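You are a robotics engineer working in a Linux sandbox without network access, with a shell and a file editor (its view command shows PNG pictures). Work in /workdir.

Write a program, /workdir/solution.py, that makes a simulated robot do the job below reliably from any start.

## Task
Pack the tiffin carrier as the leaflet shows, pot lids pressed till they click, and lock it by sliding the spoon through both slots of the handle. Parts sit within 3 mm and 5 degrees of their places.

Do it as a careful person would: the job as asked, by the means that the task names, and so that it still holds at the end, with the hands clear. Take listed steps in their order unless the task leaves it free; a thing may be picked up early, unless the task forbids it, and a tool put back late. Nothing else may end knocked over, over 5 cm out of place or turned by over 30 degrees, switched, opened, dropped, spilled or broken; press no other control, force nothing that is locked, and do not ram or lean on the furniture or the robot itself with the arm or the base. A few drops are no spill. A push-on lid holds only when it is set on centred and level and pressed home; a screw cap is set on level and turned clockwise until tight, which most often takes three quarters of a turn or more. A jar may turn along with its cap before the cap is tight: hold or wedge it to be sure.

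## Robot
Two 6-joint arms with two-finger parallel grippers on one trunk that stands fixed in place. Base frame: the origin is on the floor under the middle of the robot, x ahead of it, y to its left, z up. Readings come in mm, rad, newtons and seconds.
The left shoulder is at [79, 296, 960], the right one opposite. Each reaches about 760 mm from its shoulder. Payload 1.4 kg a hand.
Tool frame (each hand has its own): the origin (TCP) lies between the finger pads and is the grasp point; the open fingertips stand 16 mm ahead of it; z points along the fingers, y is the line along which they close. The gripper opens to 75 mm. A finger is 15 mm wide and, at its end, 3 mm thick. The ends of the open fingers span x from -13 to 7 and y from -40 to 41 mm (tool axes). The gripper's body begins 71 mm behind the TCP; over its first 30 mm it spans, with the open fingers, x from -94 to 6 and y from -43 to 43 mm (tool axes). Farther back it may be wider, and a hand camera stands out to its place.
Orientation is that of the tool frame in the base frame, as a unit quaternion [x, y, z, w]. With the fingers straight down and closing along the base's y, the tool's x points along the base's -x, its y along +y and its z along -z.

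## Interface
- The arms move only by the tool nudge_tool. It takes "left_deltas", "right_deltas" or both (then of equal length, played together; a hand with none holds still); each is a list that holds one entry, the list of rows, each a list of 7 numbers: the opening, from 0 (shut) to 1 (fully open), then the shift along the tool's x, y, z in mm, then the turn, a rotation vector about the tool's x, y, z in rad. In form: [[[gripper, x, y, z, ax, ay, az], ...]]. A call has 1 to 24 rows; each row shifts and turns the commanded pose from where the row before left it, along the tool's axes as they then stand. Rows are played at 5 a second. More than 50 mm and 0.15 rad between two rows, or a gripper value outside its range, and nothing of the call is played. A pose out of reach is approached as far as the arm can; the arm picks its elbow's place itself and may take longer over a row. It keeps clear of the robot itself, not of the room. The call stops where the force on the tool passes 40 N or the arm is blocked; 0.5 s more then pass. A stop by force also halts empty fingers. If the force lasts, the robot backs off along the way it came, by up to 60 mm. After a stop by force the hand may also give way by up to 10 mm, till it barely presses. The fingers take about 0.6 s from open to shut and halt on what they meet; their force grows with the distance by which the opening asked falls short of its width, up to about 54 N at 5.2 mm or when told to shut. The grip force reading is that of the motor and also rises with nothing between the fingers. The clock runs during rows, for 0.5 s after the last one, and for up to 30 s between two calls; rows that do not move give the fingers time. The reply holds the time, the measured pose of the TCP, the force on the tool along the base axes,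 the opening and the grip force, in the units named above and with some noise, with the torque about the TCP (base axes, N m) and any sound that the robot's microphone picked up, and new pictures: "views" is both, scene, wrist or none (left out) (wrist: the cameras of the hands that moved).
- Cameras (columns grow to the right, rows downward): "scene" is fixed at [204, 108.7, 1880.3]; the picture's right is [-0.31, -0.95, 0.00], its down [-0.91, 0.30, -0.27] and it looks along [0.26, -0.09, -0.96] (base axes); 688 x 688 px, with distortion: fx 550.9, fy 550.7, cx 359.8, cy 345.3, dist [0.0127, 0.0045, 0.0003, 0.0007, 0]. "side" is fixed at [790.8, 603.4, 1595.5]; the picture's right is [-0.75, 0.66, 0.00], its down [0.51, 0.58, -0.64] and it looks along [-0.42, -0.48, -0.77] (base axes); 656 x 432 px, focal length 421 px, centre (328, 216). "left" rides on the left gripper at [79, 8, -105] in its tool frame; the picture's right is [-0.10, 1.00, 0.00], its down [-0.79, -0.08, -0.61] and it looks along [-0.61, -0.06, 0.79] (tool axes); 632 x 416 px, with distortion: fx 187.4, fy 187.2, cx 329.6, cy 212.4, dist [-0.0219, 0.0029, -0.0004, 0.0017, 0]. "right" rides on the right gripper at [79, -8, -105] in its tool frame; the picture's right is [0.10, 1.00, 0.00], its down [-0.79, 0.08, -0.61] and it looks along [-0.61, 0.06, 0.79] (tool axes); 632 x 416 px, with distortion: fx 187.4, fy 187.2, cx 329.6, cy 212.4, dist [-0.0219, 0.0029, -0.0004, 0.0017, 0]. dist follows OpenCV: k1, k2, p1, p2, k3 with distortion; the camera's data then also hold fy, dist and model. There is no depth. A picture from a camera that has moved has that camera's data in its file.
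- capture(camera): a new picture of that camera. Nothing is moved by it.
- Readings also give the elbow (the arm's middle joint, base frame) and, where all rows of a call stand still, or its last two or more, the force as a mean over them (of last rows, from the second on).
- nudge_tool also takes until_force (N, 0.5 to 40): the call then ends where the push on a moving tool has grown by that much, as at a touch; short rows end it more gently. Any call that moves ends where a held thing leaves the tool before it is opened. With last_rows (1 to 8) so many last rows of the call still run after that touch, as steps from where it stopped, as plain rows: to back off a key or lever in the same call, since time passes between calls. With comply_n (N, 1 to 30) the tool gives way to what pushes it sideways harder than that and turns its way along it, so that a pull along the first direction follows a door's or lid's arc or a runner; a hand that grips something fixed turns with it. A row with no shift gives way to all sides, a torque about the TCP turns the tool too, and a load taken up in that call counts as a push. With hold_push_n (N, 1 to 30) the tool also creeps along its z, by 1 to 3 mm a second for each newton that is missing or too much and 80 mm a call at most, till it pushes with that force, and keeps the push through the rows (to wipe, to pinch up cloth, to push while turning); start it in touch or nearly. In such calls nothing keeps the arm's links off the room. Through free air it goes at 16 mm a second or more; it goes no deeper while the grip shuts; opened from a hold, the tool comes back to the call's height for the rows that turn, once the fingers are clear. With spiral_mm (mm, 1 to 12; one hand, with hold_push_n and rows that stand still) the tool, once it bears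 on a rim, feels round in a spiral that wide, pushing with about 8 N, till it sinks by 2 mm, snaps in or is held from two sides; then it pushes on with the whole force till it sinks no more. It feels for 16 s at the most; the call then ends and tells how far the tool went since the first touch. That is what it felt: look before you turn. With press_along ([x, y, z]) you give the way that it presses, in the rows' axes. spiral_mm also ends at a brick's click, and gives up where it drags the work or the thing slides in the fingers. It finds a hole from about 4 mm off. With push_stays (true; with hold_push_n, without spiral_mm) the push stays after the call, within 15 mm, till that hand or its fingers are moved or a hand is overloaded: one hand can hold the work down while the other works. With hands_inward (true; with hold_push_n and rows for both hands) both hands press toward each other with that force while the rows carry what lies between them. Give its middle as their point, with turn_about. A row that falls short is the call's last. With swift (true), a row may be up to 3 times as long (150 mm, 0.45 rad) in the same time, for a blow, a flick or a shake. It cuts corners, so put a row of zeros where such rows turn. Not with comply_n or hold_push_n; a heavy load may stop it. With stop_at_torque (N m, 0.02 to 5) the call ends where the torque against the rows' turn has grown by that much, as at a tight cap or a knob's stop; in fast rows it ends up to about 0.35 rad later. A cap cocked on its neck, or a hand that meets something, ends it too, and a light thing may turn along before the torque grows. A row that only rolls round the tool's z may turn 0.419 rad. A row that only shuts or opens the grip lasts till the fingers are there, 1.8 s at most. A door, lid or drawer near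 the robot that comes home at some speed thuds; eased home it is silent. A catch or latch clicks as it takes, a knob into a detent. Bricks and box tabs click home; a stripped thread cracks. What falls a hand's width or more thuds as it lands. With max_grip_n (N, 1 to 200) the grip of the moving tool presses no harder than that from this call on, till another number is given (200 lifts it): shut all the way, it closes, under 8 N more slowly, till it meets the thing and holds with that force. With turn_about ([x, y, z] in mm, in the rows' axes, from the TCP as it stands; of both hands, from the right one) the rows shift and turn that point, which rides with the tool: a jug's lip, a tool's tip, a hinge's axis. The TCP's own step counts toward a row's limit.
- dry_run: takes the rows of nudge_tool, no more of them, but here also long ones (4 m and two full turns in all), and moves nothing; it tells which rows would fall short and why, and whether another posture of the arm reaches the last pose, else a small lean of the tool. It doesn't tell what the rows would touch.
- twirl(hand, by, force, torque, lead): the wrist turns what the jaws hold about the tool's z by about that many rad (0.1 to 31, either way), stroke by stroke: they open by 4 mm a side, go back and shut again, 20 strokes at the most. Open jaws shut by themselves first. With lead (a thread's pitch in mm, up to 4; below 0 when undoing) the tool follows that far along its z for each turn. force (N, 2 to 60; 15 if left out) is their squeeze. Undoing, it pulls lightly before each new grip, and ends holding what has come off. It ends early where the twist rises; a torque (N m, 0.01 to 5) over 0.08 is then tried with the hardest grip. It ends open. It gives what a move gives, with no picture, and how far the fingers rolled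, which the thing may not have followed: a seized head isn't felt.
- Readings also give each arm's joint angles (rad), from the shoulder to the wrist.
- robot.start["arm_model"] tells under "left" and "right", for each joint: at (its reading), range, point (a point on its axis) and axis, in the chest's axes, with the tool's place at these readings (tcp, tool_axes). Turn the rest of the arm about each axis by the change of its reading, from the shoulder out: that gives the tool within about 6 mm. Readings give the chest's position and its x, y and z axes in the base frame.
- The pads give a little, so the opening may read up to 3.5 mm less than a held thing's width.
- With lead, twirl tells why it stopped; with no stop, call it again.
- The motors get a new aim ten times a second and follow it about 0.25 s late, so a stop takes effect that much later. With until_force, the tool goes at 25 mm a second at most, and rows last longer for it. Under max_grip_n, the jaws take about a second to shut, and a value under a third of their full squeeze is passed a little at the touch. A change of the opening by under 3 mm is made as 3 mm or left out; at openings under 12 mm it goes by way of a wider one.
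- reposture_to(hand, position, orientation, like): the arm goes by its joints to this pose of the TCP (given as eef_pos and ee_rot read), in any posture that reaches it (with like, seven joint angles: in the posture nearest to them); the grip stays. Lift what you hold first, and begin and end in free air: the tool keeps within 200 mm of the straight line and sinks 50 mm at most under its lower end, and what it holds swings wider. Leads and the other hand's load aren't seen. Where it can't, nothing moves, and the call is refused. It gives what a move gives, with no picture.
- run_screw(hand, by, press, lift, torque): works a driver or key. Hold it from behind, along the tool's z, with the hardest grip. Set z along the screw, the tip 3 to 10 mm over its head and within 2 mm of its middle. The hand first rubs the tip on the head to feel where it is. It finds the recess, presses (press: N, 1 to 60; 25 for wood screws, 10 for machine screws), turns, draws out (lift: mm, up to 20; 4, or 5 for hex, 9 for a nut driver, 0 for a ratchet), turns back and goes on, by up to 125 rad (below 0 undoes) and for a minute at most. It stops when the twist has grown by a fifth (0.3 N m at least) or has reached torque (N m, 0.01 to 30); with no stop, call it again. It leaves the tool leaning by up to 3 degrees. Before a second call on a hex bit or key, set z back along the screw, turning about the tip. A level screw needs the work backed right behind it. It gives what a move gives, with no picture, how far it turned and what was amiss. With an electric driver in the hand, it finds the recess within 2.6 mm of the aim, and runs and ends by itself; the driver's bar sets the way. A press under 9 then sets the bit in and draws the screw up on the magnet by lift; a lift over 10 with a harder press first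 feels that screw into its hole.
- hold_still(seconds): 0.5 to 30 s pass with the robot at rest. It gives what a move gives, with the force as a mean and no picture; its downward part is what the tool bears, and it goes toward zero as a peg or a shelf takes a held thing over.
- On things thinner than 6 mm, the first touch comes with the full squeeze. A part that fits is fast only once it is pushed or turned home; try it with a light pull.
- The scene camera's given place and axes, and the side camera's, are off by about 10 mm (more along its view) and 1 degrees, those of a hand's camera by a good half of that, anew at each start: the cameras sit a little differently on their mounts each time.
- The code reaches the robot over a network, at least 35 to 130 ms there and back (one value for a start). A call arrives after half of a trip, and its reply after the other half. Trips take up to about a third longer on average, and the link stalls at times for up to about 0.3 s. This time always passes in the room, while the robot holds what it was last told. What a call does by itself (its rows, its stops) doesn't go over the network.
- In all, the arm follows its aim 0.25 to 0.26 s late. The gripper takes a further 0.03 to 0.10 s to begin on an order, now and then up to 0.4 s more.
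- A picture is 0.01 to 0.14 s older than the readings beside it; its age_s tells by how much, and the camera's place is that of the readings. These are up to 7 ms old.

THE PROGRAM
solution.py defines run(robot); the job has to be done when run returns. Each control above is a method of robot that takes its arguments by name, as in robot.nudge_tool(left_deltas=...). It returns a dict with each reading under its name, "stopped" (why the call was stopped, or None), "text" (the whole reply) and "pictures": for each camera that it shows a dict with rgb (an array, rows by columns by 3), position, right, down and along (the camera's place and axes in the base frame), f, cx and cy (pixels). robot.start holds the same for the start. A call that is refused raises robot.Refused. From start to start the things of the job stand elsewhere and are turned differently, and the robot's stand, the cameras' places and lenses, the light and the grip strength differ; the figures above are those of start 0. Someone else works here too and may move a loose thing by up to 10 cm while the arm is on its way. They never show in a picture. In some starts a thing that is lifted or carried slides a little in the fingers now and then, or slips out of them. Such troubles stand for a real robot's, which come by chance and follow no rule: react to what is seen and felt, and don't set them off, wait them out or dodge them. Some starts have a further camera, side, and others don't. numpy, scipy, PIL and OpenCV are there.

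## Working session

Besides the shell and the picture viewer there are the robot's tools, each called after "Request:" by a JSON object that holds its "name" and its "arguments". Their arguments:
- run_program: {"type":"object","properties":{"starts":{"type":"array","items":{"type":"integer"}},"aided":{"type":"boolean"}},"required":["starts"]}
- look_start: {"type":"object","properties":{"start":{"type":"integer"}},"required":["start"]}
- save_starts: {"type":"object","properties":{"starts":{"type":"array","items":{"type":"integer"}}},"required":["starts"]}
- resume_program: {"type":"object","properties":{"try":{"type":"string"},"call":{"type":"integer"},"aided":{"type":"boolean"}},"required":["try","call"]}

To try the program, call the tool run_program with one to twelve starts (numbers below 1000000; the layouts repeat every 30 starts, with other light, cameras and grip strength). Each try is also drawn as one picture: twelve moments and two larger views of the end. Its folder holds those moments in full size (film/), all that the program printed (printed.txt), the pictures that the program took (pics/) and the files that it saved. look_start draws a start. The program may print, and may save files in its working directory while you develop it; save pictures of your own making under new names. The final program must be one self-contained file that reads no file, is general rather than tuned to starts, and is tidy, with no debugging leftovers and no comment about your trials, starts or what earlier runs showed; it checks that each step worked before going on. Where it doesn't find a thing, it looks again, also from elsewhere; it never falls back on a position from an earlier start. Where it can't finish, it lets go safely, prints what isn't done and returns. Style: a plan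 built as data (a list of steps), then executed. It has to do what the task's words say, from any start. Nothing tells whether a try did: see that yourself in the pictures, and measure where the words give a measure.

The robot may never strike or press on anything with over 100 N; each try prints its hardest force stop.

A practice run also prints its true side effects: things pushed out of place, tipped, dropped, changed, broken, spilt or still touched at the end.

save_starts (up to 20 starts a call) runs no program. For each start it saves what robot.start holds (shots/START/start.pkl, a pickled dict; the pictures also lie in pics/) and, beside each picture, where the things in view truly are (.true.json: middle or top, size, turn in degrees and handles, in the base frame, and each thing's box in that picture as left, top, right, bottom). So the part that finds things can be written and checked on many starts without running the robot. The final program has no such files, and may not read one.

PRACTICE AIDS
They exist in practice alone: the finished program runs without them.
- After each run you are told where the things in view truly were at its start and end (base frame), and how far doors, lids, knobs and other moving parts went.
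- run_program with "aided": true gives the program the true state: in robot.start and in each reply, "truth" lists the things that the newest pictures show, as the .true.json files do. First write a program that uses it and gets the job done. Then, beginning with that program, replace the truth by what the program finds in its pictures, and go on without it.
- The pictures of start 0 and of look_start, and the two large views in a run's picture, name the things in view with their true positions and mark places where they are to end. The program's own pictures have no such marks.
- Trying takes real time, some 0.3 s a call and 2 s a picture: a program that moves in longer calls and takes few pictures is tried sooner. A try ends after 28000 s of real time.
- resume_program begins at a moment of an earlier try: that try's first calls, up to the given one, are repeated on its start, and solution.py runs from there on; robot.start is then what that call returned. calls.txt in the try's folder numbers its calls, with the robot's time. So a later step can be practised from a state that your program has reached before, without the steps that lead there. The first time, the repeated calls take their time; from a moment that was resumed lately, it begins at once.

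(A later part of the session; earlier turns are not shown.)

```bash
cd /workdir && cat src/s1*.py src/s2*.py
```

```text
"""Packs the tiffin carrier as its leaflet shows and locks it with the spoon.

Every part is known by its shape. The program finds the parts in its pictures, keeps one estimate of
where they, the hands and the cameras truly are, and works through PLAN step by step. Lengths are in mm.
"""
from dataclasses import dataclass, replace
from itertools import permutations, product

import cv2
import numpy as np
from scipy.sparse.csgraph import dijkstra
from scipy.spatial.transform import Rotation

# ---------------------------------------------------------------- geometry

X, Y, Z = np.eye(3)
STILL = np.eye(4)[None]


def pose(place=(0, 0, 0), axes=np.eye(3)):
    """A pose as a 4 x 4 matrix, or a stack of them for a stack of places."""
    result = np.zeros(np.shape(place)[:-1] + (4, 4))
    result[..., :3, :3], result[..., :3, 3], result[..., 3, 3] = axes, place, 1
    return result


def shift(x=0.0, y=0.0, z=0.0):
    return pose((x, y, z))


def turn(axis, degrees):
    return from_vector(np.r_[0, 0, 0, axis * np.radians(degrees)])


def from_vector(six):
    """The pose of a shift and a rotation vector."""
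    axes = Rotation.from_rotvec(six[..., 3:].reshape(-1, 3)).as_matrix()
    return pose(six[..., :3], axes.reshape(six.shape[:-1] + (3, 3)))


def to_vector(frame):
    return np.r_[frame[:3, 3], Rotation.from_matrix(frame[:3, :3]).as_rotvec()]


def inverse(frame):
    return np.linalg.inv(frame)


def carry(frame, points):
    """Points given in a frame (or in each of a stack of frames), expressed in its parent."""
    points = np.asarray(points, float)
    origin = frame[..., None, :3, 3] if points.ndim > 1 else frame[..., :3, 3]
    return points @ np.swapaxes(frame[..., :3, :3], -1, -2) + origin


def moved(frame, offset):
    """The frame, shifted along its parent's axes."""
    return pose(offset) @ frame


def unit(vectors):
    vectors = np.asarray(vectors, float)
    return vectors / np.maximum(np.linalg.norm(vectors, axis=-1, keepdims=True), 1e-12)


def dot(a, b):
    return (a * b).sum(-1)


def yaw_of(frame):
    return np.degrees(np.arctan2(frame[1, 0] - frame[0, 1], frame[0, 0] + frame[1, 1]))


def tilt_of(frame):
    return np.degrees(np.arccos(np.clip(frame[2, 2], -1, 1)))


def apart(a, b):
    """The distance and the angle in degrees between two poses."""
    six = to_vector(inverse(a) @ b)
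    return np.linalg.norm(six[:3]), np.degrees(np.linalg.norm(six[3:]))


def between(a, b, step, degrees):
    """Even steps on the straight way from pose a (left out) to pose b."""
    distance, angle = apart(a, b)
    count = int(max(1, np.ceil(distance / step), np.ceil(angle / degrees)))
    return a @ from_vector(np.outer(np.arange(1, count + 1) / count, to_vector(inverse(a) @ b)))


def headings(step, span=360):
    """Turns about z, a step apart, that cover a span of degrees."""
    return np.array([turn(Z, angle) for angle in np.arange(-span / 2, span / 2, step)])


def adjoint(frame):
    """Maps a small motion in the frame's own axes to a twist about the world's origin."""
    result = np.zeros((6, 6))
    result[:3, :3] = result[3:, 3:] = frame[:3, :3]
    result[:3, 3:] = np.cross(frame[:3, 3], frame[:3, :3].T).T
    return result


def pointing(heading, pitch, roll=0.0):
    """A tool that points down, leaned forward by pitch and sideways by roll, then turned to a heading."""
    return turn(Z, heading) @ turn(X, roll) @ turn(Y, 180 - pitch)


# ---------------------------------------------------------------- shapes

@dataclass
class Solid:
    """A box (half sizes) or a tube along z (inner radius, outer radius, half height), padded all round."""
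    frame: np.ndarray
    is_tube: bool
    size: np.ndarray
    padding: float = 0.0

    def placed(self, frame):
        return Solid(frame @ self.frame, self.is_tube, self.size, self.padding)

    def half_extent(self):
        return (self.size[[1, 1, 2]] if self.is_tube else self.size) + self.padding

    def distance(self, points):
        """How far points lie outside of the solid (negative inside)."""
        local = (points - self.frame[:3, 3]) @ self.frame[:3, :3]
        if self.is_tube:
            inner, outer, half = self.size
            radius = np.hypot(local[:, 0], local[:, 1])
            across = np.maximum(radius - outer, inner - radius) if inner else radius - outer
            beyond = np.c_[across, np.abs(local[:, 2]) - half]
        else:
            beyond = np.abs(local) - self.size
        return np.linalg.norm(np.maximum(beyond, 0), axis=1) + np.minimum(beyond.max(1), 0) - self.padding

    def hides(self, eye, points):
        """Which points lie behind the solid, seen from the eye."""
        start = (eye - self.frame[:3, 3]) @ self.frame[:3, :3]
        way = (points - eye) @ self.frame[:3, :3] + 1e-9
        half = np.maximum(self.size + 0.68 * self.padding - 0.25, 0.05)
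        ends = (np.stack([-half, half])[:, None] - start) / way
        enter, leave = np.maximum(ends.min(0), 0), np.minimum(ends.max(0), 1)
        if not self.is_tube:
            return enter.max(1) < leave.min(1)

        def crossings(radius):
            a, b = dot(way[:, :2], way[:, :2]), way[:, :2] @ start[:2]
            root = np.sqrt(np.maximum(b * b - a * (start[:2] @ start[:2] - radius ** 2), 0))
            return (-b - root) / a, (-b + root) / a

        first, last = crossings(half[1])
        enter, leave = np.maximum(enter[:, 2], first), np.minimum(leave[:, 2], last)
        first, last = crossings(self.size[0] + 0.25 if self.size[0] else 0)
        return (enter < leave) & ~((enter >= first) & (leave <= last))

    def balls(self):
        """Points with radii that stand for the solid when it is carried past other things."""
        def spread(half):
            return np.linspace(-half, half, int(np.ceil(half / 5)) + 1)

        if self.is_tube:
            radius, angles = self.size[1], np.linspace(0, 2 * np.pi, int(self.size[1] * 0.6) + 2)[1:]
            points = [(radius * np.cos(a), radius * np.sin(a), z) for a in angles for z in spread(self.size[2])]
        else:
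            points = list(product(*map(spread, self.size)))
        return np.c_[carry(self.frame, points), np.full(len(points), self.padding)]


def hidden_by(solids, eye, points):
    """Which of the points lie behind one of the solids."""
    hidden = np.zeros(len(points), bool)
    length = np.linalg.norm(points - eye, axis=1)
    sight = (points - eye) / length[:, None]
    for solid in solids:
        way, reach = solid.frame[:3, 3] - eye, np.linalg.norm(solid.half_extent())
        along = sight @ way
        near = np.flatnonzero((way @ way - along ** 2 < reach ** 2) & (along < length + reach) & ~hidden)
        if len(near):
            hidden[near] = solid.hides(eye, points[near])
    return hidden


class Shape:
    """The edges and colours by which a thing shows in pictures, and the solids that it fills.

    No other thing on the table can come within `radius` of its origin. `rests` are the poses in which it
    is sought there, `turns` leave it as it is, and `shown` tells which of its six motions can be seen.
    """

    SPACING = 2.5

    def __init__(self, radius=0.0, rests=STILL, turns=STILL, shown=(1, 1, 1, 1, 1, 1)):
        self.radius, self.rests, self.turns, self.shown = radius, rests, turns, np.array(shown)
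        self.points = np.zeros((0, 3))
        self.spans = np.zeros((0, 3))
        self.rods = []
        self.globes = []
        self.solids = []
        self.colour = None
        self.spots = self.around = np.zeros((0, 3))

    def path(self, corners, closed=False, spacing=SPACING):
        corners = np.asarray(corners, float)
        if closed:
            corners = np.r_[corners, corners[:1]]
        for a, b in zip(corners[:-1], corners[1:]):
            count = max(1, round(np.linalg.norm(b - a) / spacing))
            self.points = np.r_[self.points, a + np.outer((np.arange(count) + 0.5) / count, b - a)]
            self.spans = np.r_[self.spans, np.tile((b - a) / count, (count, 1))]

    def circle(self, frame, radius, stretch=1.0):
        count = max(16, round(2 * np.pi * radius / self.SPACING))
        angle = (np.arange(count) + 0.5) * 2 * np.pi / count
        cos, sin, scale = np.cos(angle), np.sin(angle), [radius * stretch, radius, 0]
        self.points = np.r_[self.points, carry(frame, np.c_[cos, sin, cos] * scale)]
        self.spans = np.r_[self.spans, np.c_[-sin, cos, cos] * scale * 2 * np.pi / count @ frame[:3, :3].T]

    def rectangle(self, frame, half_x, half_y, spacing=SPACING):
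        corners = np.array([[-1, -1, 0], [1, -1, 0], [1, 1, 0], [-1, 1, 0]]) * [half_x, half_y, 0]
        self.path(carry(frame, corners), closed=True, spacing=spacing)

    def rod(self, a, b, radius):
        self.rods.append((np.array(a, float), np.array(b, float), radius))

    def box(self, low, high, frame=np.eye(4)):
        low, high = np.array(low, float), np.array(high, float)
        self.solids.append(Solid(frame @ pose((low + high) / 2), False, np.abs(high - low) / 2))

    def tube(self, inner, outer, low, high, frame=np.eye(4), padding=0.0):
        size = np.array([inner, outer, (high - low) / 2])
        self.solids.append(Solid(frame @ shift(z=(low + high) / 2), True, size, padding))

    def paint(self, colour, spots, around=()):
        """The thing has this colour at the spots, and what lies around it has not."""
        self.colour, self.spots, self.around = colour, np.array(spots, float), np.array(around, float).reshape(-1, 3)

    def outline(self, eye):
        """Edge points and the stretch of edge that each stands for, as seen from a place."""
        points, spans = [self.points], [self.spans]
        for a, b, radius in self.rods:
            axis = unit(b - a)
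            out = eye - a - axis * ((eye - a) @ axis)
            if np.linalg.norm(out) < 1.05 * radius:
                continue
            cos = radius / np.linalg.norm(out)
            count = max(1, round(np.linalg.norm(b - a) / self.SPACING))
            middle = a + np.outer((np.arange(count) + 0.5) / count, b - a)
            for sin in np.sqrt(1 - cos ** 2) * np.array([-1, 1]):
                points.append(middle + radius * (cos * unit(out) + sin * np.cross(axis, unit(out))))
                spans.append(np.tile((b - a) / count, (count, 1)))
        for centre, radii in self.globes:
            out = (eye - centre) / radii
            cos = min(0.9, 1 / np.linalg.norm(out))
            sin = np.sqrt(1 - cos ** 2)
            u = unit(np.cross(out, [0.31, 0.83, 0.02]))
            v = np.cross(unit(out), u)
            angle = np.arange(48)[:, None] * np.pi / 24
            points.append(centre + radii * (cos * unit(out) + sin * (np.cos(angle) * u + np.sin(angle) * v)))
            spans.append(radii * sin * np.pi / 24 * (np.cos(angle) * v - np.sin(angle) * u))
        return np.concatenate(points), np.concatenate(spans)


def ring(radius, z, count=12):
    angle = (np.arange(count) + 0.5) * 2 * np.pi / count
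    return np.c_[radius * np.cos(angle), radius * np.sin(angle), np.full(count, z)]


# ---------------------------------------------------------------- the parts
# Each part's origin is the middle of its underside; y runs from strap to strap.

HALF_TURNS, ANY_TURN = headings(180), headings(10)
ROUND = dict(turns=ANY_TURN, shown=(1, 1, 1, 1, 1, 0))
ALONG_Y = turn(X, -90)
TIN_RADIUS, TIN_BORE, TIN_HEIGHT, TIN_FLOOR, TIN_PITCH = 66.0, 63.0, 56.0, 3.0, 50.0
FRAME_FLOOR, STRAP_INSIDE, STRAP_OUTSIDE, STRAP_TOP = 3.0, 66.6, 68.9, 210.0
TIN_BAND = ring(TIN_RADIUS, 23, 24)
SEATS = [turn(Z, angle) @ shift(34.0, 0, TIN_FLOOR) for angle in (0, 120, 240)]


def frame_shape():
    shape = Shape(60, headings(4, 180), HALF_TURNS)
    shape.circle(shift(z=7.5), TIN_RADIUS)
    shape.circle(shift(z=7.5), TIN_BORE)
    shape.tube(0, TIN_BORE, 0, FRAME_FLOOR)
    shape.tube(TIN_BORE, TIN_RADIUS, 0, 7.5)
    for side in HALF_TURNS:
        for y in STRAP_INSIDE, STRAP_OUTSIDE:
            half = np.array([[13, y, 10], [13, y, 199], [8.6, y, STRAP_TOP]])
            shape.path(carry(side, np.r_[half, half[::-1] * [-1, 1, 1]]))
            shape.rectangle(side @ shift(0, y, 183) @ ALONG_Y, 7, 3.5)
        shape.box((-13, STRAP_INSIDE, 0), (13, STRAP_OUTSIDE, 200), side)
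        shape.box((-9, STRAP_INSIDE, 200), (9, STRAP_OUTSIDE, STRAP_TOP), side)
    shape.paint("steel", np.r_[ring(8, FRAME_FLOOR), ring(52, FRAME_FLOOR)], ring(76, 4))
    return shape


def tin_shape(colour):
    shape = Shape(60, headings(6, 180), STILL if colour == "red" else HALF_TURNS)
    for radius, z in (TIN_RADIUS, TIN_HEIGHT), (TIN_BORE, TIN_HEIGHT), (TIN_RADIUS, 33.5), (TIN_RADIUS, 12):
        shape.circle(shift(z=z), radius)
    shape.rod((0, 0, 12), (0, 0, 54), TIN_RADIUS)
    shape.tube(TIN_BORE, TIN_RADIUS, 6, TIN_HEIGHT)
    shape.tube(0, 61, 0, TIN_FLOOR)
    shape.tube(58, 62, TIN_FLOOR, 7)
    for side in HALF_TURNS:
        for x, y, z in (17.5, 76, 50), (15, 73.2, 50), (17.5, 76, 42):
            shape.path(carry(side, [(-x, 65, z), (-x, y, z), (x, y, z), (x, 65, z)]), spacing=1.8)
        shape.box((-17.5, 73.2, 42), (17.5, 76, 50), side)
        shape.box((-17.5, 65, 42), (-15, 76, 50), side)
        shape.box((15, 65, 42), (17.5, 76, 50), side)
    if colour == "red":
        for seat in SEATS:
            shape.circle(seat @ shift(z=2), 22.2)
    if colour == "yellow":
        for x in -51, -17, 17, 51:
            shape.box((x - 1.2, -28, TIN_FLOOR), (x + 1.2, 28, 10))
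    shape.paint("steel", ring(64.5, TIN_HEIGHT), ring(73, TIN_HEIGHT))
    return shape


def pot_shape():
    shape = Shape(18, **ROUND)
    shape.circle(shift(z=35), 20)
    shape.circle(shift(z=35), 18.2)
    shape.rod((0, 0, 3), (0, 0, 34), 20)
    shape.tube(18.2, 20, 0, 35)
    shape.tube(0, 18.2, 0, 29.4)
    shape.paint("chutney", ring(9, 29.5), ring(27, 29.5))
    return shape


def pot_lid_shape():
    shape = Shape(20, **ROUND)
    shape.circle(shift(z=11), 22.7)
    shape.circle(shift(z=0.3), 22.7)
    shape.tube(0, 22.7, 0, 11)
    shape.paint("blue", ring(15, 11), ring(30, 8))
    return shape


def divider_shape():
    shape = Shape(30, headings(5, 90), headings(90))
    for angle in 45, -45:
        blade = turn(Z, angle)
        shape.rectangle(blade @ shift(z=36), 60, 1.3)
        shape.box((-60, -1.3, 0), (60, 1.3, 36), blade)
        for x in -60, 60:
            shape.path(carry(blade, [(x, 0, 1), (x, 0, 35)]))
    return shape


def laddoo_shape(colour):
    shape = Shape(16, turns=ANY_TURN, shown=(1, 1, 1, 0, 0, 0))
    shape.globes.append((np.array([0, 0, 17.7]), np.array([19, 19, 17.7])))
    shape.tube(0, 0.7, 17.7, 17.7, padding=18)
    shape.paint(colour, ring(10, 32.5), ring(26, 17.7))
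    return shape


def roll_shape():
    shape = Shape(9, headings(10, 180), HALF_TURNS, shown=(1, 1, 1, 1, 0, 1))
    shape.rod((0, -32, 10.3), (0, 32, 10.3), 10.5)
    for y in -35.5, 35.5:
        shape.circle(shift(0, y, 10.3) @ ALONG_Y, 9.5)
    shape.tube(0, 9.5, -35, 35, shift(z=10.3) @ ALONG_Y, padding=1)
    shape.paint("white", [(0, y, 20.8) for y in range(-28, 29, 7)], ring(1, 10.3) * [19, 50, 1])
    return shape


def lid_shape():
    shape = Shape(50, np.r_[STILL, headings(30) @ shift(z=21) @ turn(X, 21)], **ROUND)
    shape.circle(shift(z=8), TIN_RADIUS)
    shape.circle(shift(z=24), 14.2)
    shape.tube(0, TIN_RADIUS, 5.5, 8)
    shape.tube(0, 61, 0, 5.5)
    shape.tube(0, 14.2, 8, 24)
    shape.paint("black", ring(8, 24), ring(35, 8))
    return shape


def handle_shape():
    shape = Shape(15, headings(6, 180), HALF_TURNS)
    shape.rod((0, -37, 70.3), (0, 37, 70.3), 8.5)
    shape.tube(0, 8.5, -38, 38, shift(z=70.3) @ ALONG_Y)
    for side in HALF_TURNS:
        shape.circle(side @ shift(0, 38, 70.3) @ ALONG_Y, 8.5)
        shape.rectangle(side @ shift(0, 68.8, 43), 17.5, 6.2)
        shape.rectangle(side @ shift(0, 75, 13.5) @ ALONG_Y, 8.5, 4.5)
        for x, y in product((-17.5, 17.5), (62.6, 75)):
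            shape.path(carry(side, [(x, y, 1), (x, y, 42)]))
        shape.box((-17.5, 62.6, 0), (17.5, 75, 43), side)
        shape.box((-2.5, 38, 68), (2.5, 66, 73), side)
        shape.box((-2.5, 64, 43), (2.5, 71, 70), side)
    shape.paint("black", [(0, y, 78.8) for y in range(-32, 33, 8)], ring(1, 70.3) * [19, 58, 1])
    return shape


def spoon_shape():
    """Its origin lies under the middle of the shank, with the bowl toward -y."""
    shape = Shape(10, headings(3) @ shift(z=15.7))
    half = np.array([[5.1, -61, 2.5], [5.1, 101, 2.5], [0.5, 113, 2.5]])
    shape.path(np.r_[half, half[::-1] * [-1, 1, 1]])
    shape.circle(shift(0, -88, 4), 25, stretch=17 / 25)
    shape.box((-5.1, -64, 0), (5.1, 104, 2.5))
    shape.box((-2, 104, 0), (2, 113, 2.5))
    for y in -80, -96:
        shape.tube(0, 16, -4, 3.5, shift(y=y))
    shape.paint("steel", [(0, y, 3.6) for y in range(-100, 100, 8)], ring(1, 2.5) * [25, 130, 1])
    return shape


def leaflet_shape():
    shape = Shape(0, headings(2, 60))
    sheet = shift(z=5) @ turn(Y, -60) @ shift(150.5)
    shape.rectangle(sheet, 150.5, 210.5, spacing=7)
    shape.box((-150.5, -210.5, -3), (150.5, 210.5, 0), sheet)
    shape.paint("white", carry(sheet, list(product((-147, -140), range(-200, 201, 50), [0]))))
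    return shape


# ---------------------------------------------------------------- the gripper, in its tool frame

# Cuts through a finger: z, x of its back edge, its thickness. Its front edge is straight.
FINGER = np.array([[16, -3, 2.8], [14, -5, 3.1], [8, -11.7, 4.2], [0, -19.8, 5.5], [-10, -28.1, 7.2],
                   [-22, -38, 12], [-34, -51, 17], [-44, -68, 21], [-52, -94, 24.1], [-63, -94, 24.1]])
FINGER_FRONT = 7.0
PALM = np.array(list(product((-94, 8), (-46, 46), (-62, -88))), float)
MOTOR = np.array(list(product((-70, -15), (-29, 29), (-88, -130))), float)
CAMERA_BALLS = np.array([(x, 0, -120, 7) for x in range(-10, 81, 10)] + [(90, 0, -113, 27)], float)


def finger_cuts(gap):
    """The corners of the cuts through both fingers, as (finger, cut, corner, xyz)."""
    cuts = np.array([list(product((back, FINGER_FRONT), (gap / 2, gap / 2 + thickness), [z]))
                     for z, back, thickness in FINGER])
    return np.array([cuts, cuts * [1, -1, 1]])


def gripper_balls(gap):
    """Points with radii that cover the fingers, the palm, the motor and the camera."""
    balls = []
    for z in np.r_[16:-28:-4, -28:-64:-7]:
        back, thickness = (np.interp(-z, -FINGER[:, 0], FINGER[:, column]) for column in (1, 2))
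        x = FINGER_FRONT - 0.35 * thickness
        while True:
            radius = np.interp(x, (back, FINGER_FRONT), (min(thickness, 8), thickness)) / 2
            balls += [(max(x, back + 0.7 * radius), side * (gap / 2 + radius), z, radius) for side in (-1, 1)]
            if x < back + 0.7 * radius:
                break
            x -= radius + 2
    width = max(46, gap / 2 + 24) - 11
    balls += list(product(np.linspace(-83, -3, 7), np.linspace(-width, width, 6), [-75], [14]))
    balls += [(-84, 0, -96, 16)] + [(-44, 0, z, 30) for z in range(-100, -201, -20)]
    return np.r_[np.array(balls, float), CAMERA_BALLS]


def gripper_shape(gap, side):
    """The edges of the fingers that their own camera sees. The two grippers mirror each other."""
    shape = Shape()
    front = np.c_[np.full(8, 6.9), FINGER[1:9, 2], FINGER[1:9, 0]]
    back = np.c_[FINGER[1:6, 1], (10.4 - FINGER[1:6, 0]) / 22.5, FINGER[1:6, 0]]
    edges = [(sign, edge) for sign in (1, -1) for edge in [front] + [back] * (gap > 40)]
    edges.append((1, np.array([[7.5, 5, -60.9], [7.5, 20, -60.9]])))
    if gap > 60:
        edges += [(1, np.array([[3, 24.15, -61.1], [-14, 24.15, -61.1]])),
                  (-1, np.array([[7.8, -8, -62.9], [7.8, -33, -62.9]])),
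                  (-1, np.array([[4.6, -35.1, -64], [4.6, -35.1, -69]]))]
    for sign, edge in edges:
        shape.path((edge + [0, gap / 2, 0]) * [1, -sign * side, 1], spacing=2)
    return shape


def pinch(depth, pitch):
    """The tool's pose when its pads reach that deep below a level edge along x, centred on the origin."""
    cos, sin = np.cos(np.radians(pitch)), np.sin(np.radians(pitch))
    front = FINGER[0, 0] - (depth + min(sin, 0) * 10) / cos
    span = (26.8 - 0.92 * front) / (cos + 0.92 * sin)
    return pointing(0, pitch) @ shift(span / 2 * cos - FINGER_FRONT, 0, -front - span / 2 * sin)
```

```bash
cd /workdir && cat src/s3*.py src/s4*.py src/s5*.py src/s6*.py
```

```text
# ---------------------------------------------------------------- pictures

# Ranges of log(red / green), log(green / blue) and log(brightness / the picture's median).
COLOURS = {
    "blue": ((-2.0, -0.08), (-2.0, -0.04), (-1.0, 2.0)),
    "green": ((-2.0, 0.05), (0.2, 3.0), (-2.0, 0.5)),
    "red": ((0.45, 3.0), (-0.3, 0.65), (-1.5, 0.5)),
    "yellow": ((0.0, 0.5), (0.8, 4.0), (-1.5, 2.0)),
    "chutney": ((0.42, 1.0), (0.12, 0.7), (0.05, 2.0)),
    "orange": ((-0.08, 0.5), (0.33, 1.4), (0.15, 2.0)),
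    "white": ((-0.14, 0.17), (-0.12, 0.22), (0.1, 2.0)),
    "steel": ((-0.14, 0.17), (-0.12, 0.22), (-0.6, 2.0)),
    "black": ((-0.15, 0.24), (-0.15, 0.26), (-4.0, 0.2)),
}
DIRECTIONS = 8


def blurred(image, sigma):
    return cv2.GaussianBlur(image, (0, 0), sigma)


def direction_of(normals):
    return np.round(np.arctan2(normals[..., 1], normals[..., 0]) * DIRECTIONS / np.pi).astype(int) % DIRECTIONS


def edge_maps(tone):
    """For each direction of the normal, a map of how clearly an edge runs through each pixel."""
    dx, dy = (cv2.Sobel(tone, cv2.CV_32F, *order, scale=1 / 8) for order in ((1, 0), (0, 1)))
    xx, yy, xy = (np.einsum("ijc,ijc->ij", a, b) for a, b in ((dx, dx), (dy, dy), (dx, dy)))
    power = np.hypot(xx - yy, 2 * xy)
    angle = 0.5 * np.arctan2(2 * xy, xx - yy)
    rows, columns = np.indices(power.shape, np.float32)
    clear = power / (power + 25)
    for step in -1, 1:
        clear *= power >= cv2.remap(power, columns + step * np.cos(angle), rows + step * np.sin(angle), cv2.INTER_LINEAR)
    return np.array([clear * np.maximum(2.5 * np.cos(2 * (angle - k * np.pi / DIRECTIONS)) - 1.5, 0)
                     for k in range(DIRECTIONS)], np.float32)


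def spread_out(maps, sigma):
    """Edge maps that reach about sigma pixels, and in which mere clutter counts for nothing."""
    return np.array([(blurred(m, sigma) - blurred(m, 3 * sigma)) * 3.7 * sigma for m in maps])


class Picture:
    """One camera's picture with its lens. `pose` is where the camera is taken to be."""

    def __init__(self, data):
        rgb = np.asarray(data["rgb"])[..., :3].astype(np.float32)
        self.height, self.width = rgb.shape[:2]
        self.focal = np.array([data["f"], data.get("fy", data["f"])], float)
        self.centre = np.array([data["cx"], data["cy"]], float) - 0.5
        self.dist = np.array(data.get("dist", np.zeros(5)), float)
        u, _, v = np.linalg.svd(np.array([data["right"], data["down"], data["along"]], float).T)
        self.pose = pose(data["position"], u @ v)
        self.tone = blurred(np.sqrt((rgb + 12) * 160), 0.6)
        red, green, blue = np.moveaxis(np.log(blurred(rgb, 0.7) + 6), 2, 0)
        bright = np.maximum(red, np.maximum(green, blue))
        self.hues = np.dstack([red - green, green - blue, bright - np.median(bright)])
        self.free = np.ones(rgb.shape[:2], np.float32)
        self.maps = {}

    def project(self, points):
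        """Pixels of points in the world."""
        local = (points - self.pose[:3, 3]) @ self.pose[:3, :3]
        depth = np.maximum(local[..., 2], 1e-3)
        x, y = local[..., 0] / depth, local[..., 1] / depth
        k1, k2, p1, p2, k3 = self.dist
        r = np.minimum(x * x + y * y, 6.0)
        scale = 1 + r * (k1 + r * (k2 + r * k3))
        return np.stack([x * scale + 2 * p1 * x * y + p2 * (r + 2 * x * x),
                         y * scale + 2 * p2 * x * y + p1 * (r + 2 * y * y)], -1) * self.focal + self.centre

    def flow(self, points):
        """How the pixels of points move under a small twist of the points, as (point, 2, 6)."""
        pixels = self.project(points)
        slopes = np.stack([(self.project(points + 0.01 * axis) - pixels) * 100 for axis in (X, Y, Z)], -1)
        return np.concatenate([slopes, np.cross(points[:, None], slopes)], -1)

    def sample(self, image, pixels):
        flat = np.clip(pixels.reshape(-1, 2), -99, 9999).astype(np.float32)
        padded = np.resize(flat, (len(flat) // 256 + 1, 256, 2))
        values = cv2.remap(image, padded, None, cv2.INTER_LINEAR, borderMode=cv2.BORDER_REPLICATE)
        return values.reshape((-1,) + image.shape[2:])[:len(flat)].reshape(pixels.shape[:-1] + image.shape[2:])

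    def block_out(self, hulls):
        """Marks the picture's border and what convex bodies cover as showing nothing else."""
        covered = np.pad(np.zeros((self.height - 2, self.width - 2), np.uint8), 1, constant_values=1)
        for corners in hulls:
            cv2.fillConvexPoly(covered, cv2.convexHull(np.round(self.project(corners)).astype(np.int32)), 1)
        self.free = 1 - cv2.dilate(covered, np.ones((5, 5))).astype(np.float32)

    def shows(self, points):
        return self.sample(self.free, self.project(points)) > 0.5

    def likeness(self, colour, pixels):
        """How well the picture has that colour at the pixels, from 0 to 1."""
        low, high = np.array(COLOURS[colour], np.float32).T
        hues = self.sample(self.hues, pixels)
        return np.clip(0.5 + np.minimum(hues - low, high - hues).min(-1) / 0.16, 0, 1)

    def edge_score(self, pixels, normals, sigma):
        """How near the pixels lie to edges that have these normals."""
        if sigma not in self.maps:
            if None not in self.maps:
                self.maps[None] = edge_maps(self.tone)
            self.maps[sigma] = spread_out(self.maps[None], sigma)
        columns = np.clip(np.round(pixels[..., 0]).astype(int), 0, self.width - 1)
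        rows = np.clip(np.round(pixels[..., 1]).astype(int), 0, self.height - 1)
        return self.maps[sigma][direction_of(normals), rows, columns]

    def edges_across(self, pixels, normals, reach):
        """Offsets of the edges that cross each normal within reach, and how clear each is (0 to 1)."""
        steps = np.arange(-reach - 1.0, reach + 1.01, 0.5)
        along = normals[:, ::-1] * [1, -1]
        grid = (pixels[:, None, None] + steps[None, :, None, None] * normals[:, None, None]
                + np.array([-1.7, 0, 1.7])[None, None, :, None] * along[:, None, None])
        tone = self.sample(self.tone, grid)
        slope = tone[:, 2:] - tone[:, :-2]
        size = np.linalg.norm(slope[:, :, 0] + slope[:, :, 1] + slope[:, :, 2], axis=-1) / 3
        clear = np.maximum(size - 0.4 * np.linalg.norm(slope[:, :, 0] - slope[:, :, 2], axis=-1), 0)[:, 1:-1]
        before, at, after = size[:, :-2], size[:, 1:-1], size[:, 2:]
        peak = (at > before) & (at >= after)
        offsets = steps[2:-2] + peak * 0.25 * (after - before) / np.maximum(2 * at - before - after, 1e-6)
        return offsets, peak * clear ** 2 / (clear ** 2 + 25) * (0.5 + 0.5 * clear / (clear + 15))


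# ---------------------------------------------------------------- the arms' kinematics

class Linkage:
    """Closed-form kinematics of an arm: a turning base, three links in one plane and a two-axis wrist."""

    def __init__(self, model, chest):
        joints = np.linalg.norm(model["axis"], axis=1) > 0.5
        points, axes = np.array(model["point"])[joints] + chest, unit(np.array(model["axis"])[joints])
        tool = pose(np.array(model["tcp"]) + chest, Rotation.from_matrix(np.array(model["tool_axes"]).T).as_matrix())
        centre = points[5] + axes[5] * ((points[4] - points[5]) @ axes[5])
        self.wrist = carry(inverse(tool), centre)
        self.base = np.r_[points[0, :2], points[1, 2]]
        self.lengths = np.linalg.norm(np.diff([self.base, *points[1:4], centre], axis=0), axis=1)
        angles, _, own_axes = self.posture(tool)
        signs = np.sign(dot(axes, own_axes))
        travel = (np.array(model["range"]) - np.array(model["at"])[:, None])[joints]
        self.limits = np.sort(angles[:, None] + signs[:, None] * travel, axis=1)

    def posture(self, tool):
        """Angles, points and axes of the six joints for a pose of the tool, or for a stack of poses."""
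        offset, upper, fore, last = self.lengths
        centre, x, z = carry(tool, self.wrist), tool[..., :3, 0], tool[..., :3, 2]
        out = unit((centre - self.base) * [1, 1, 0])
        side = np.cross(Z, out)
        link = unit(z - side * dot(z, side)[..., None])
        bend_axis = np.cross(link, side)
        shoulder, wrist = self.base + offset * out, centre - last * link
        reach, rise = dot(wrist - shoulder, out), (wrist - shoulder)[..., 2]
        span = np.hypot(reach, rise)
        first = np.arctan2(rise, reach) + np.arccos(np.clip((upper ** 2 + span ** 2 - fore ** 2) / (2 * upper * span), -1, 1))
        second = np.arctan2(rise - upper * np.sin(first), reach - upper * np.cos(first))
        third = np.arctan2(dot(link, out), -link[..., 2]) - np.pi / 2
        elbow = shoulder + upper * (np.cos(first)[..., None] * out + np.sin(first)[..., None] * Z)
        angles = [np.arctan2(out[..., 1], out[..., 0]), -first, first - second, second - third,
                  np.arcsin(np.clip(dot(z, side), -1, 1)), np.arctan2(dot(np.cross(x, bend_axis), z), -dot(x, bend_axis))]
        return (np.stack(angles, -1), np.stack([self.base + 0 * out, shoulder, elbow, wrist, centre, centre], -2),
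                np.stack([Z + 0 * out, side, side, side, bend_axis, z], -2))

    def room(self, tool):
        """How many degrees a pose leaves to the nearest limit; negative where it can't be reached."""
        angles, points, _ = self.posture(tool)
        spare = np.degrees(np.minimum(angles - self.limits[:, 0], self.limits[:, 1] - angles))
        span = np.linalg.norm(points[..., 3, :] - points[..., 1, :], axis=-1)
        stretch = (self.lengths[1] + self.lengths[2] - span - 4) / 2
        fold = (np.linalg.norm((points[..., 3, :] - self.base)[..., :2], axis=-1) - 130) / 2
        return np.minimum(np.minimum(spare[..., [0, 1, 3, 5]].min(-1), spare[..., 4] - 12), np.minimum(stretch, fold))

    def balls(self, tools):
        """Points with radii that cover the wrist's motors and the forearm, for a stack of poses."""
        _, points, axes = self.posture(tools)
        elbow, wrist, centre = points[:, 2], points[:, 3], points[:, 4]
        balls = [(centre + 40 * axes[:, 4], 38), (centre + 62 * axes[:, 4], 38), (wrist, 48)]
        balls += [(wrist + part * (elbow - wrist), 40) for part in (0.15, 0.3, 0.45, 0.6)]
        return np.stack([np.c_[place, np.full(len(place), radius)] for place, radius in balls], 1)

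    # How far the arm may differ from its readings: base shift and tilt, joint zeros, sag, link lengths.
    ERROR_SIZES = np.r_[20, 20, 8, 0.003, 0.003, 0.025, 0.015, 0.02, 0.04, 0.03, 0.03, 0.012, 0.012, 0.04, 0.04, 2, 2]

    def error_modes(self, tool):
        """What each kind of error does to the wrist's centre, as small motions in the tool's axes."""
        _, points, axes = self.posture(tool)
        weight = carry(tool, self.wrist + 60 * Z)[..., None, :]
        sags = axes * dot(axes, np.cross(weight - points, -Z))[..., None] / 300
        none, links = 0 * axes, unit(np.diff(points[..., 1:4, :], axis=-2))
        turns = np.concatenate([none[..., :3, :], none[..., :2, :] + [X, Y], axes, sags[..., 1:5, :], 0 * links], -2)
        shifts = np.cross(turns, points[..., 5:, :] - points[..., [0] * 5 + [0, 1, 2, 3, 4, 5, 1, 2, 3, 4, 0, 0], :])
        shifts[..., :3, :], shifts[..., -2:, :] = np.eye(3), links
        return np.swapaxes(np.concatenate([shifts @ tool[..., :3, :3], turns @ tool[..., :3, :3]], -1), -1, -2)


# ---------------------------------------------------------------- where things truly are

def doubt(across, up, tilt, yaw):
    """Standard deviations of a pose, from mm and degrees."""
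    return np.r_[across, across, up, np.radians([tilt, tilt, yaw])]


class Belief:
    """The joint uncertainty of all estimated poses (a Kalman filter's covariance)."""

    def __init__(self):
        self.covariance = np.zeros((0, 0))
        self.nodes = []

    def enter(self, node, sizes):
        start = len(self.covariance)
        self.covariance = np.pad(self.covariance, (0, len(sizes)))
        self.nodes.append(node)
        node.slot = slice(start, start + len(sizes))
        self.loosen(node, sizes)

    def loosen(self, node, sizes, keep=1.0):
        """Keeps that share of a node's error and adds a fresh one."""
        self.covariance[node.slot] *= keep
        self.covariance[:, node.slot] *= keep
        self.covariance[node.slot, node.slot] += np.diag(np.square(sizes))

    def correct(self, change):
        for node in self.nodes:
            node.correct(change[node.slot])

    def jacobian(self, node):
        """How a node twists in the world with each of the estimated numbers."""
        result = np.zeros((6, len(self.covariance)))
        while node is not None:
            result[:, node.slot] = node.twists()
            node = node.parent
        return result


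class Node:
    """A frame whose pose in its parent is estimated."""

    def __init__(self, belief, parent, local, sizes):
        self.parent, self.local = parent, local
        belief.enter(self, sizes)

    @property
    def pose(self):
        return self.local if self.parent is None else self.parent.pose @ self.local

    def twists(self):
        return adjoint(self.pose)

    def correct(self, change):
        self.local = self.local @ from_vector(change)

    def rides_on(self, other):
        return self is other or (self.parent is not None and self.parent.rides_on(other))


class Flange(Node):
    """Where an arm's tool stands, going by its reading and by the errors learned of that arm."""

    def __init__(self, belief, linkage, reading):
        self.linkage, self.errors = linkage, np.zeros(len(linkage.ERROR_SIZES))
        super().__init__(belief, None, reading, linkage.ERROR_SIZES)
        self.read(reading)

    def read(self, reading):
        self.reading, self.modes = reading, self.linkage.error_modes(reading)
        self.correct(0)

    def offset(self, modes):
        centre = pose(self.linkage.wrist)
        return centre @ from_vector(modes @ self.errors) @ inverse(centre)

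    def correct(self, change):
        self.errors = self.errors + change
        self.local = self.reading @ self.offset(self.modes)

    def twists(self):
        return adjoint(self.reading @ pose(self.linkage.wrist)) @ self.modes

    def reading_for(self, target):
        """The reading at which the tool truly stands at the target."""
        reading = target @ inverse(self.offset(self.modes))
        for _ in range(2):
            reading = target @ inverse(self.offset(self.linkage.error_modes(reading)))
        return reading


class Body(Node):
    """A node with a shape. After a look, `seen` is the length of its edges in view, `support` how well they fit."""

    def __init__(self, belief, name, shape, parent=None):
        super().__init__(belief, parent, np.eye(4), np.zeros(6))
        self.shape, self.seen, self.support, self.colour = shape, 0.0, 0.0, None
        self.belief, self.name = belief, name

    def loosen(self, sizes, keep=1.0):
        self.belief.loosen(self, sizes * self.shape.shown, keep)

    def settle(self, parent, frame, sizes):
        """Takes the body to be at that pose in the world, and to ride on the parent from now on."""
        self.parent, self.local = parent, frame if parent is None else inverse(parent.pose) @ frame
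        self.loosen(sizes, keep=0)

    def shows_well(self):
        return self.seen > 40 and self.support > 0.28 and (self.colour is None or self.colour > 0.35)

    def solids(self):
        frame = self.pose
        return [solid.placed(frame) for solid in self.shape.solids]


class Sighting:
    """Brings the belief into line with the edges in one picture."""

    EDGE_WEIGHT = 0.35
    LEAST_SUPPORT = 0.22

    def __init__(self, belief, picture, camera, bodies, fingers=None):
        self.belief, self.picture, self.camera = belief, picture, camera
        self.bodies, self.fingers = bodies + [fingers] * (fingers is not None), fingers
        self.change = np.zeros(len(belief.covariance))
        self.random = np.random.default_rng(0)
        self.edges = {}

    def apply(self, change):
        self.belief.correct(change)
        self.change += change
        self.picture.pose = self.camera.pose

    def pick_edges(self):
        """Keeps, of each body, the edge points that the camera can see."""
        self.picture.pose = self.camera.pose
        eye = self.picture.pose[:3, 3]
        solids = [solid for body in self.bodies for solid in body.solids()]
        outlines = [body.shape.outline(carry(inverse(body.pose), eye)) for body in self.bodies]
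        owner = np.concatenate([np.full(len(points), k) for k, (points, _) in enumerate(outlines)])
        points = np.concatenate([carry(body.pose, points) for body, (points, _) in zip(self.bodies, outlines)])
        shown = self.picture.shows(points) | np.array([body is self.fingers for body in self.bodies])[owner]
        shown[shown] = ~hidden_by(solids, eye, points[shown])
        self.edges = {body: (points[shown[owner == k]], spans[shown[owner == k]])
                      for k, (body, (points, spans)) in enumerate(zip(self.bodies, outlines))
                      if shown[owner == k].sum() >= 6}
        return solids

    def linearise(self, body):
        """Pixels, normals and weights of a body's edge points, their flow, and the twist that drives it."""
        points, spans = self.edges[body]
        frame = body.pose
        points = carry(frame, points)
        flow = self.picture.flow(points)
        tangents = np.einsum("nij,nj->ni", flow[..., :3], spans @ frame[:3, :3].T)
        weights = np.minimum(np.linalg.norm(tangents, axis=1) / 3, 1)
        twist = self.belief.jacobian(body) - self.belief.jacobian(self.camera)
        return self.picture.project(points), unit(tangents[:, ::-1] * [1, -1]), weights, flow, twist

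    def search(self, bodies, covariance):
        """Tries many poses of the bodies within their doubt and moves to the best. Returns the doubt left."""
        parts = [self.linearise(body) for body in bodies if body in self.edges]
        if not parts:
            return covariance
        pixels, normals, weights = (np.concatenate([part[k] for part in parts]) for k in range(3))
        slopes = np.concatenate([flow @ twist for *_, flow, twist in parts])
        chosen = np.searchsorted(np.cumsum(weights), np.linspace(0.01, 0.999, 300) * weights.sum())
        pixels, normals, slopes = pixels[chosen], normals[chosen], slopes[chosen]
        flat = slopes.reshape(2 * len(chosen), -1)
        values, vectors = np.linalg.eigh(covariance)
        root = vectors * np.sqrt(np.maximum(values, 0))
        _, sizes, ways = np.linalg.svd(flat @ root, full_matrices=False)
        modes, sizes = root @ ways[:6].T, sizes[:6] / np.sqrt(len(chosen)) + 1e-6
        if sizes[0] < 0.7:
            return covariance
        moves, best, width = (flat @ modes).T, np.zeros((1, 6)), np.full(6, 1.4)
        for sigma in [s for s in (8, 4, 2) if s < sizes[0]] + [1, 1]:
            tries = best[self.random.integers(len(best), size=1500)] + self.random.normal(size=(1500, 6)) * width
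            tries[:len(best)], tries[-1] = best, 0
            scores = self.picture.edge_score(pixels + (tries @ moves).reshape(len(tries), -1, 2), normals, sigma)
            merit = scores.mean(1) - dot(tries, tries) * 0.15 / (weights.sum() + 10)
            best, width = tries[np.argsort(-merit)[:20]], np.minimum(0.7, 0.5 * sigma / sizes)
        self.apply(modes @ best[0])
        return covariance - (modes * (sizes ** 2 / (sizes ** 2 + 0.1))) @ modes.T

    def refine(self, bodies, sigmas):
        """Draws the bodies' edges to the nearest ones in the picture. Returns the covariance after that."""
        prior = posterior = self.belief.covariance
        bodies = [body for body in bodies if body in self.edges]
        for sigma in sigmas if bodies else ():
            information, pull = np.zeros_like(prior), np.zeros(len(prior))
            for body in bodies:
                pixels, normals, weights, flow, twist = self.linearise(body)
                offsets, clear = self.picture.edges_across(pixels, normals, int(2.5 * sigma + 1))
                near = clear * np.exp(-0.5 * (offsets / sigma) ** 2)
                total = near.sum(1)
                trust = weights * np.minimum(total, 1) * total / (total + 0.15)
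                body.seen, body.support = 3 * weights.sum(), trust.sum() / weights.sum()
                slopes = np.einsum("ni,nij->nj", normals, flow)
                trusted = slopes.T * trust * self.EDGE_WEIGHT
                information += twist.T @ (trusted @ slopes) @ twist
                pull += twist.T @ (trusted @ (dot(near, offsets) / np.maximum(total, 1e-9)))
            posterior = np.linalg.solve(np.eye(len(prior)) + prior @ information, prior)
            self.apply(posterior @ (pull + information @ self.change) - self.change)
        return (posterior + posterior.T) / 2

    def judge_colours(self, solids):
        for body in self.bodies:
            spots = carry(body.pose, body.shape.spots)
            spots = spots[self.picture.shows(spots) & ~hidden_by(solids, self.picture.pose[:3, 3], spots)]
            enough = len(spots) >= 3
            body.colour = self.picture.likeness(body.shape.colour, self.picture.project(spots)).mean() if enough else None

    def run(self, groups):
        """Each group of bodies is first searched for as one. Bodies that don't fit are left as they were."""
        for body in self.bodies:
            body.seen = body.support = 0.0
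        left = self.belief.covariance
        self.pick_edges()
        for group in groups:
            left = self.search(group, left)
        self.pick_edges()
        for body in sorted(self.edges, key=lambda body: -len(self.edges[body][0])):
            left = self.search([body], left)
        self.refine(self.bodies, (1.3, 1.0))
        solids = self.pick_edges()
        self.refine(self.bodies, (0.9, 0.7, 0.7))
        self.judge_colours(solids)
        fitting = [body for body in self.edges if body.support > self.LEAST_SUPPORT]
        if fitting:
            self.belief.covariance = self.refine(fitting, (0.7, 0.7, 0.7))
        else:
            self.apply(-self.change.copy())


# ---------------------------------------------------------------- finding things on the table

class Search:
    """Scores a shape at every place and heading on a patch of the table, in several pictures at once."""

    CELL, LEVEL, BORDER = 3.0, 4.0, 75
    TANGENTS = np.r_[[turn(Z, k * 180 / DIRECTIONS)[:3, 0] for k in range(DIRECTIONS)], [Z]]

    def __init__(self, pictures, low, high, height):
        margin = self.BORDER * self.CELL
        xs, ys = (np.arange(low[k] - margin, high[k] + margin, self.CELL) for k in (0, 1))
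        self.cells = np.stack(np.meshgrid(xs, ys, [height], indexing="ij"), -1)[:, :, 0].astype(np.float32)
        self.places = self.window(self.cells, (0, 0))
        self.pictures, self.views, self.layers, self.found = pictures, {}, {}, {}

    def window(self, image, offset):
        i, j = self.BORDER + np.clip(np.round(np.asarray(offset[:2]) / self.CELL).astype(int), -self.BORDER, self.BORDER)
        return image[i:i + image.shape[0] - 2 * self.BORDER, j:j + image.shape[1] - 2 * self.BORDER]

    def view(self, picture, level):
        """The cells' pixels at a height, their slopes along x, y and z, and how well the picture shows them."""
        if (picture, level) not in self.views:
            pixels, above = (picture.project(self.cells + (level * self.LEVEL + z) * Z).astype(np.float32) for z in (0, 1))
            slopes = np.stack([*np.gradient(pixels, self.CELL, axis=(0, 1)), above - pixels], -1)
            area = np.abs(slopes[..., 0, 0] * slopes[..., 1, 1] - slopes[..., 0, 1] * slopes[..., 1, 0])
            self.views[picture, level] = pixels, slopes, picture.sample(picture.free, pixels) * np.minimum(4 * area, 1)
        return self.views[picture, level]

    def layer(self, level, sought):
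        """How clearly a colour, or an edge along one of TANGENTS, shows at a height over each cell."""
        if (level, sought) not in self.layers:
            total = count = 0
            for picture in self.pictures:
                pixels, slopes, shown = self.view(picture, level)
                if sought in COLOURS:
                    value = picture.likeness(sought, pixels)
                else:
                    tangents = sum(slopes[..., k] * float(part) for k, part in enumerate(self.TANGENTS[sought]) if part)
                    value = picture.edge_score(pixels, tangents[..., ::-1] * np.float32([1, -1]), 1.5)
                total, count = total + value * shown, count + shown
            self.layers[level, sought] = total / (count + 1)
        return self.layers[level, sought]

    def scores(self, shape):
        """For each place, the best score among the poses in which the shape may rest, and which pose has it."""
        eye = np.array([1, 2, 3000.0])
        points, spans = shape.outline(eye)
        shown = np.flatnonzero(~hidden_by(shape.solids, eye, points))
        shown = shown[np.linspace(0, len(shown) - 1, min(len(shown), 90)).astype(int)]
        best, which = np.full(self.places.shape[:2], -9.0), np.zeros(self.places.shape[:2], int)
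        for k, rest in enumerate(shape.rests):
            ways = np.abs(unit(spans[shown]) @ rest[:3, :3].T @ self.TANGENTS.T)
            marks = [(point, way.argmax(), 1 / len(shown)) for point, way in zip(carry(rest, points[shown]), ways)
                     if way.max() > 0.92]
            for spots, weight in (shape.spots, 0.5), (shape.around, -0.4):
                marks += [(spot, shape.colour, weight / len(spots)) for spot in carry(rest, spots)]
            score = sum(self.window(self.layer(round(point[2] / self.LEVEL), sought), point) * np.float32(weight)
                        for point, sought, weight in marks)
            which[score > best], best = k, np.maximum(score, best)
        return best, which

    def best(self, shape, is_free):
        """The likeliest pose of a shape among the places that are free, or None."""
        if shape not in self.found:
            self.found[shape] = self.scores(shape)
        scores, which = self.found[shape]
        order = np.argsort(-scores, axis=None)[:5000]
        places = self.places.reshape(-1, 3)[order].astype(float)
        free = is_free(places)
        return moved(shape.rests[which.flat[order[free.argmax()]]], places[free.argmax()]) if free.any() else None
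```

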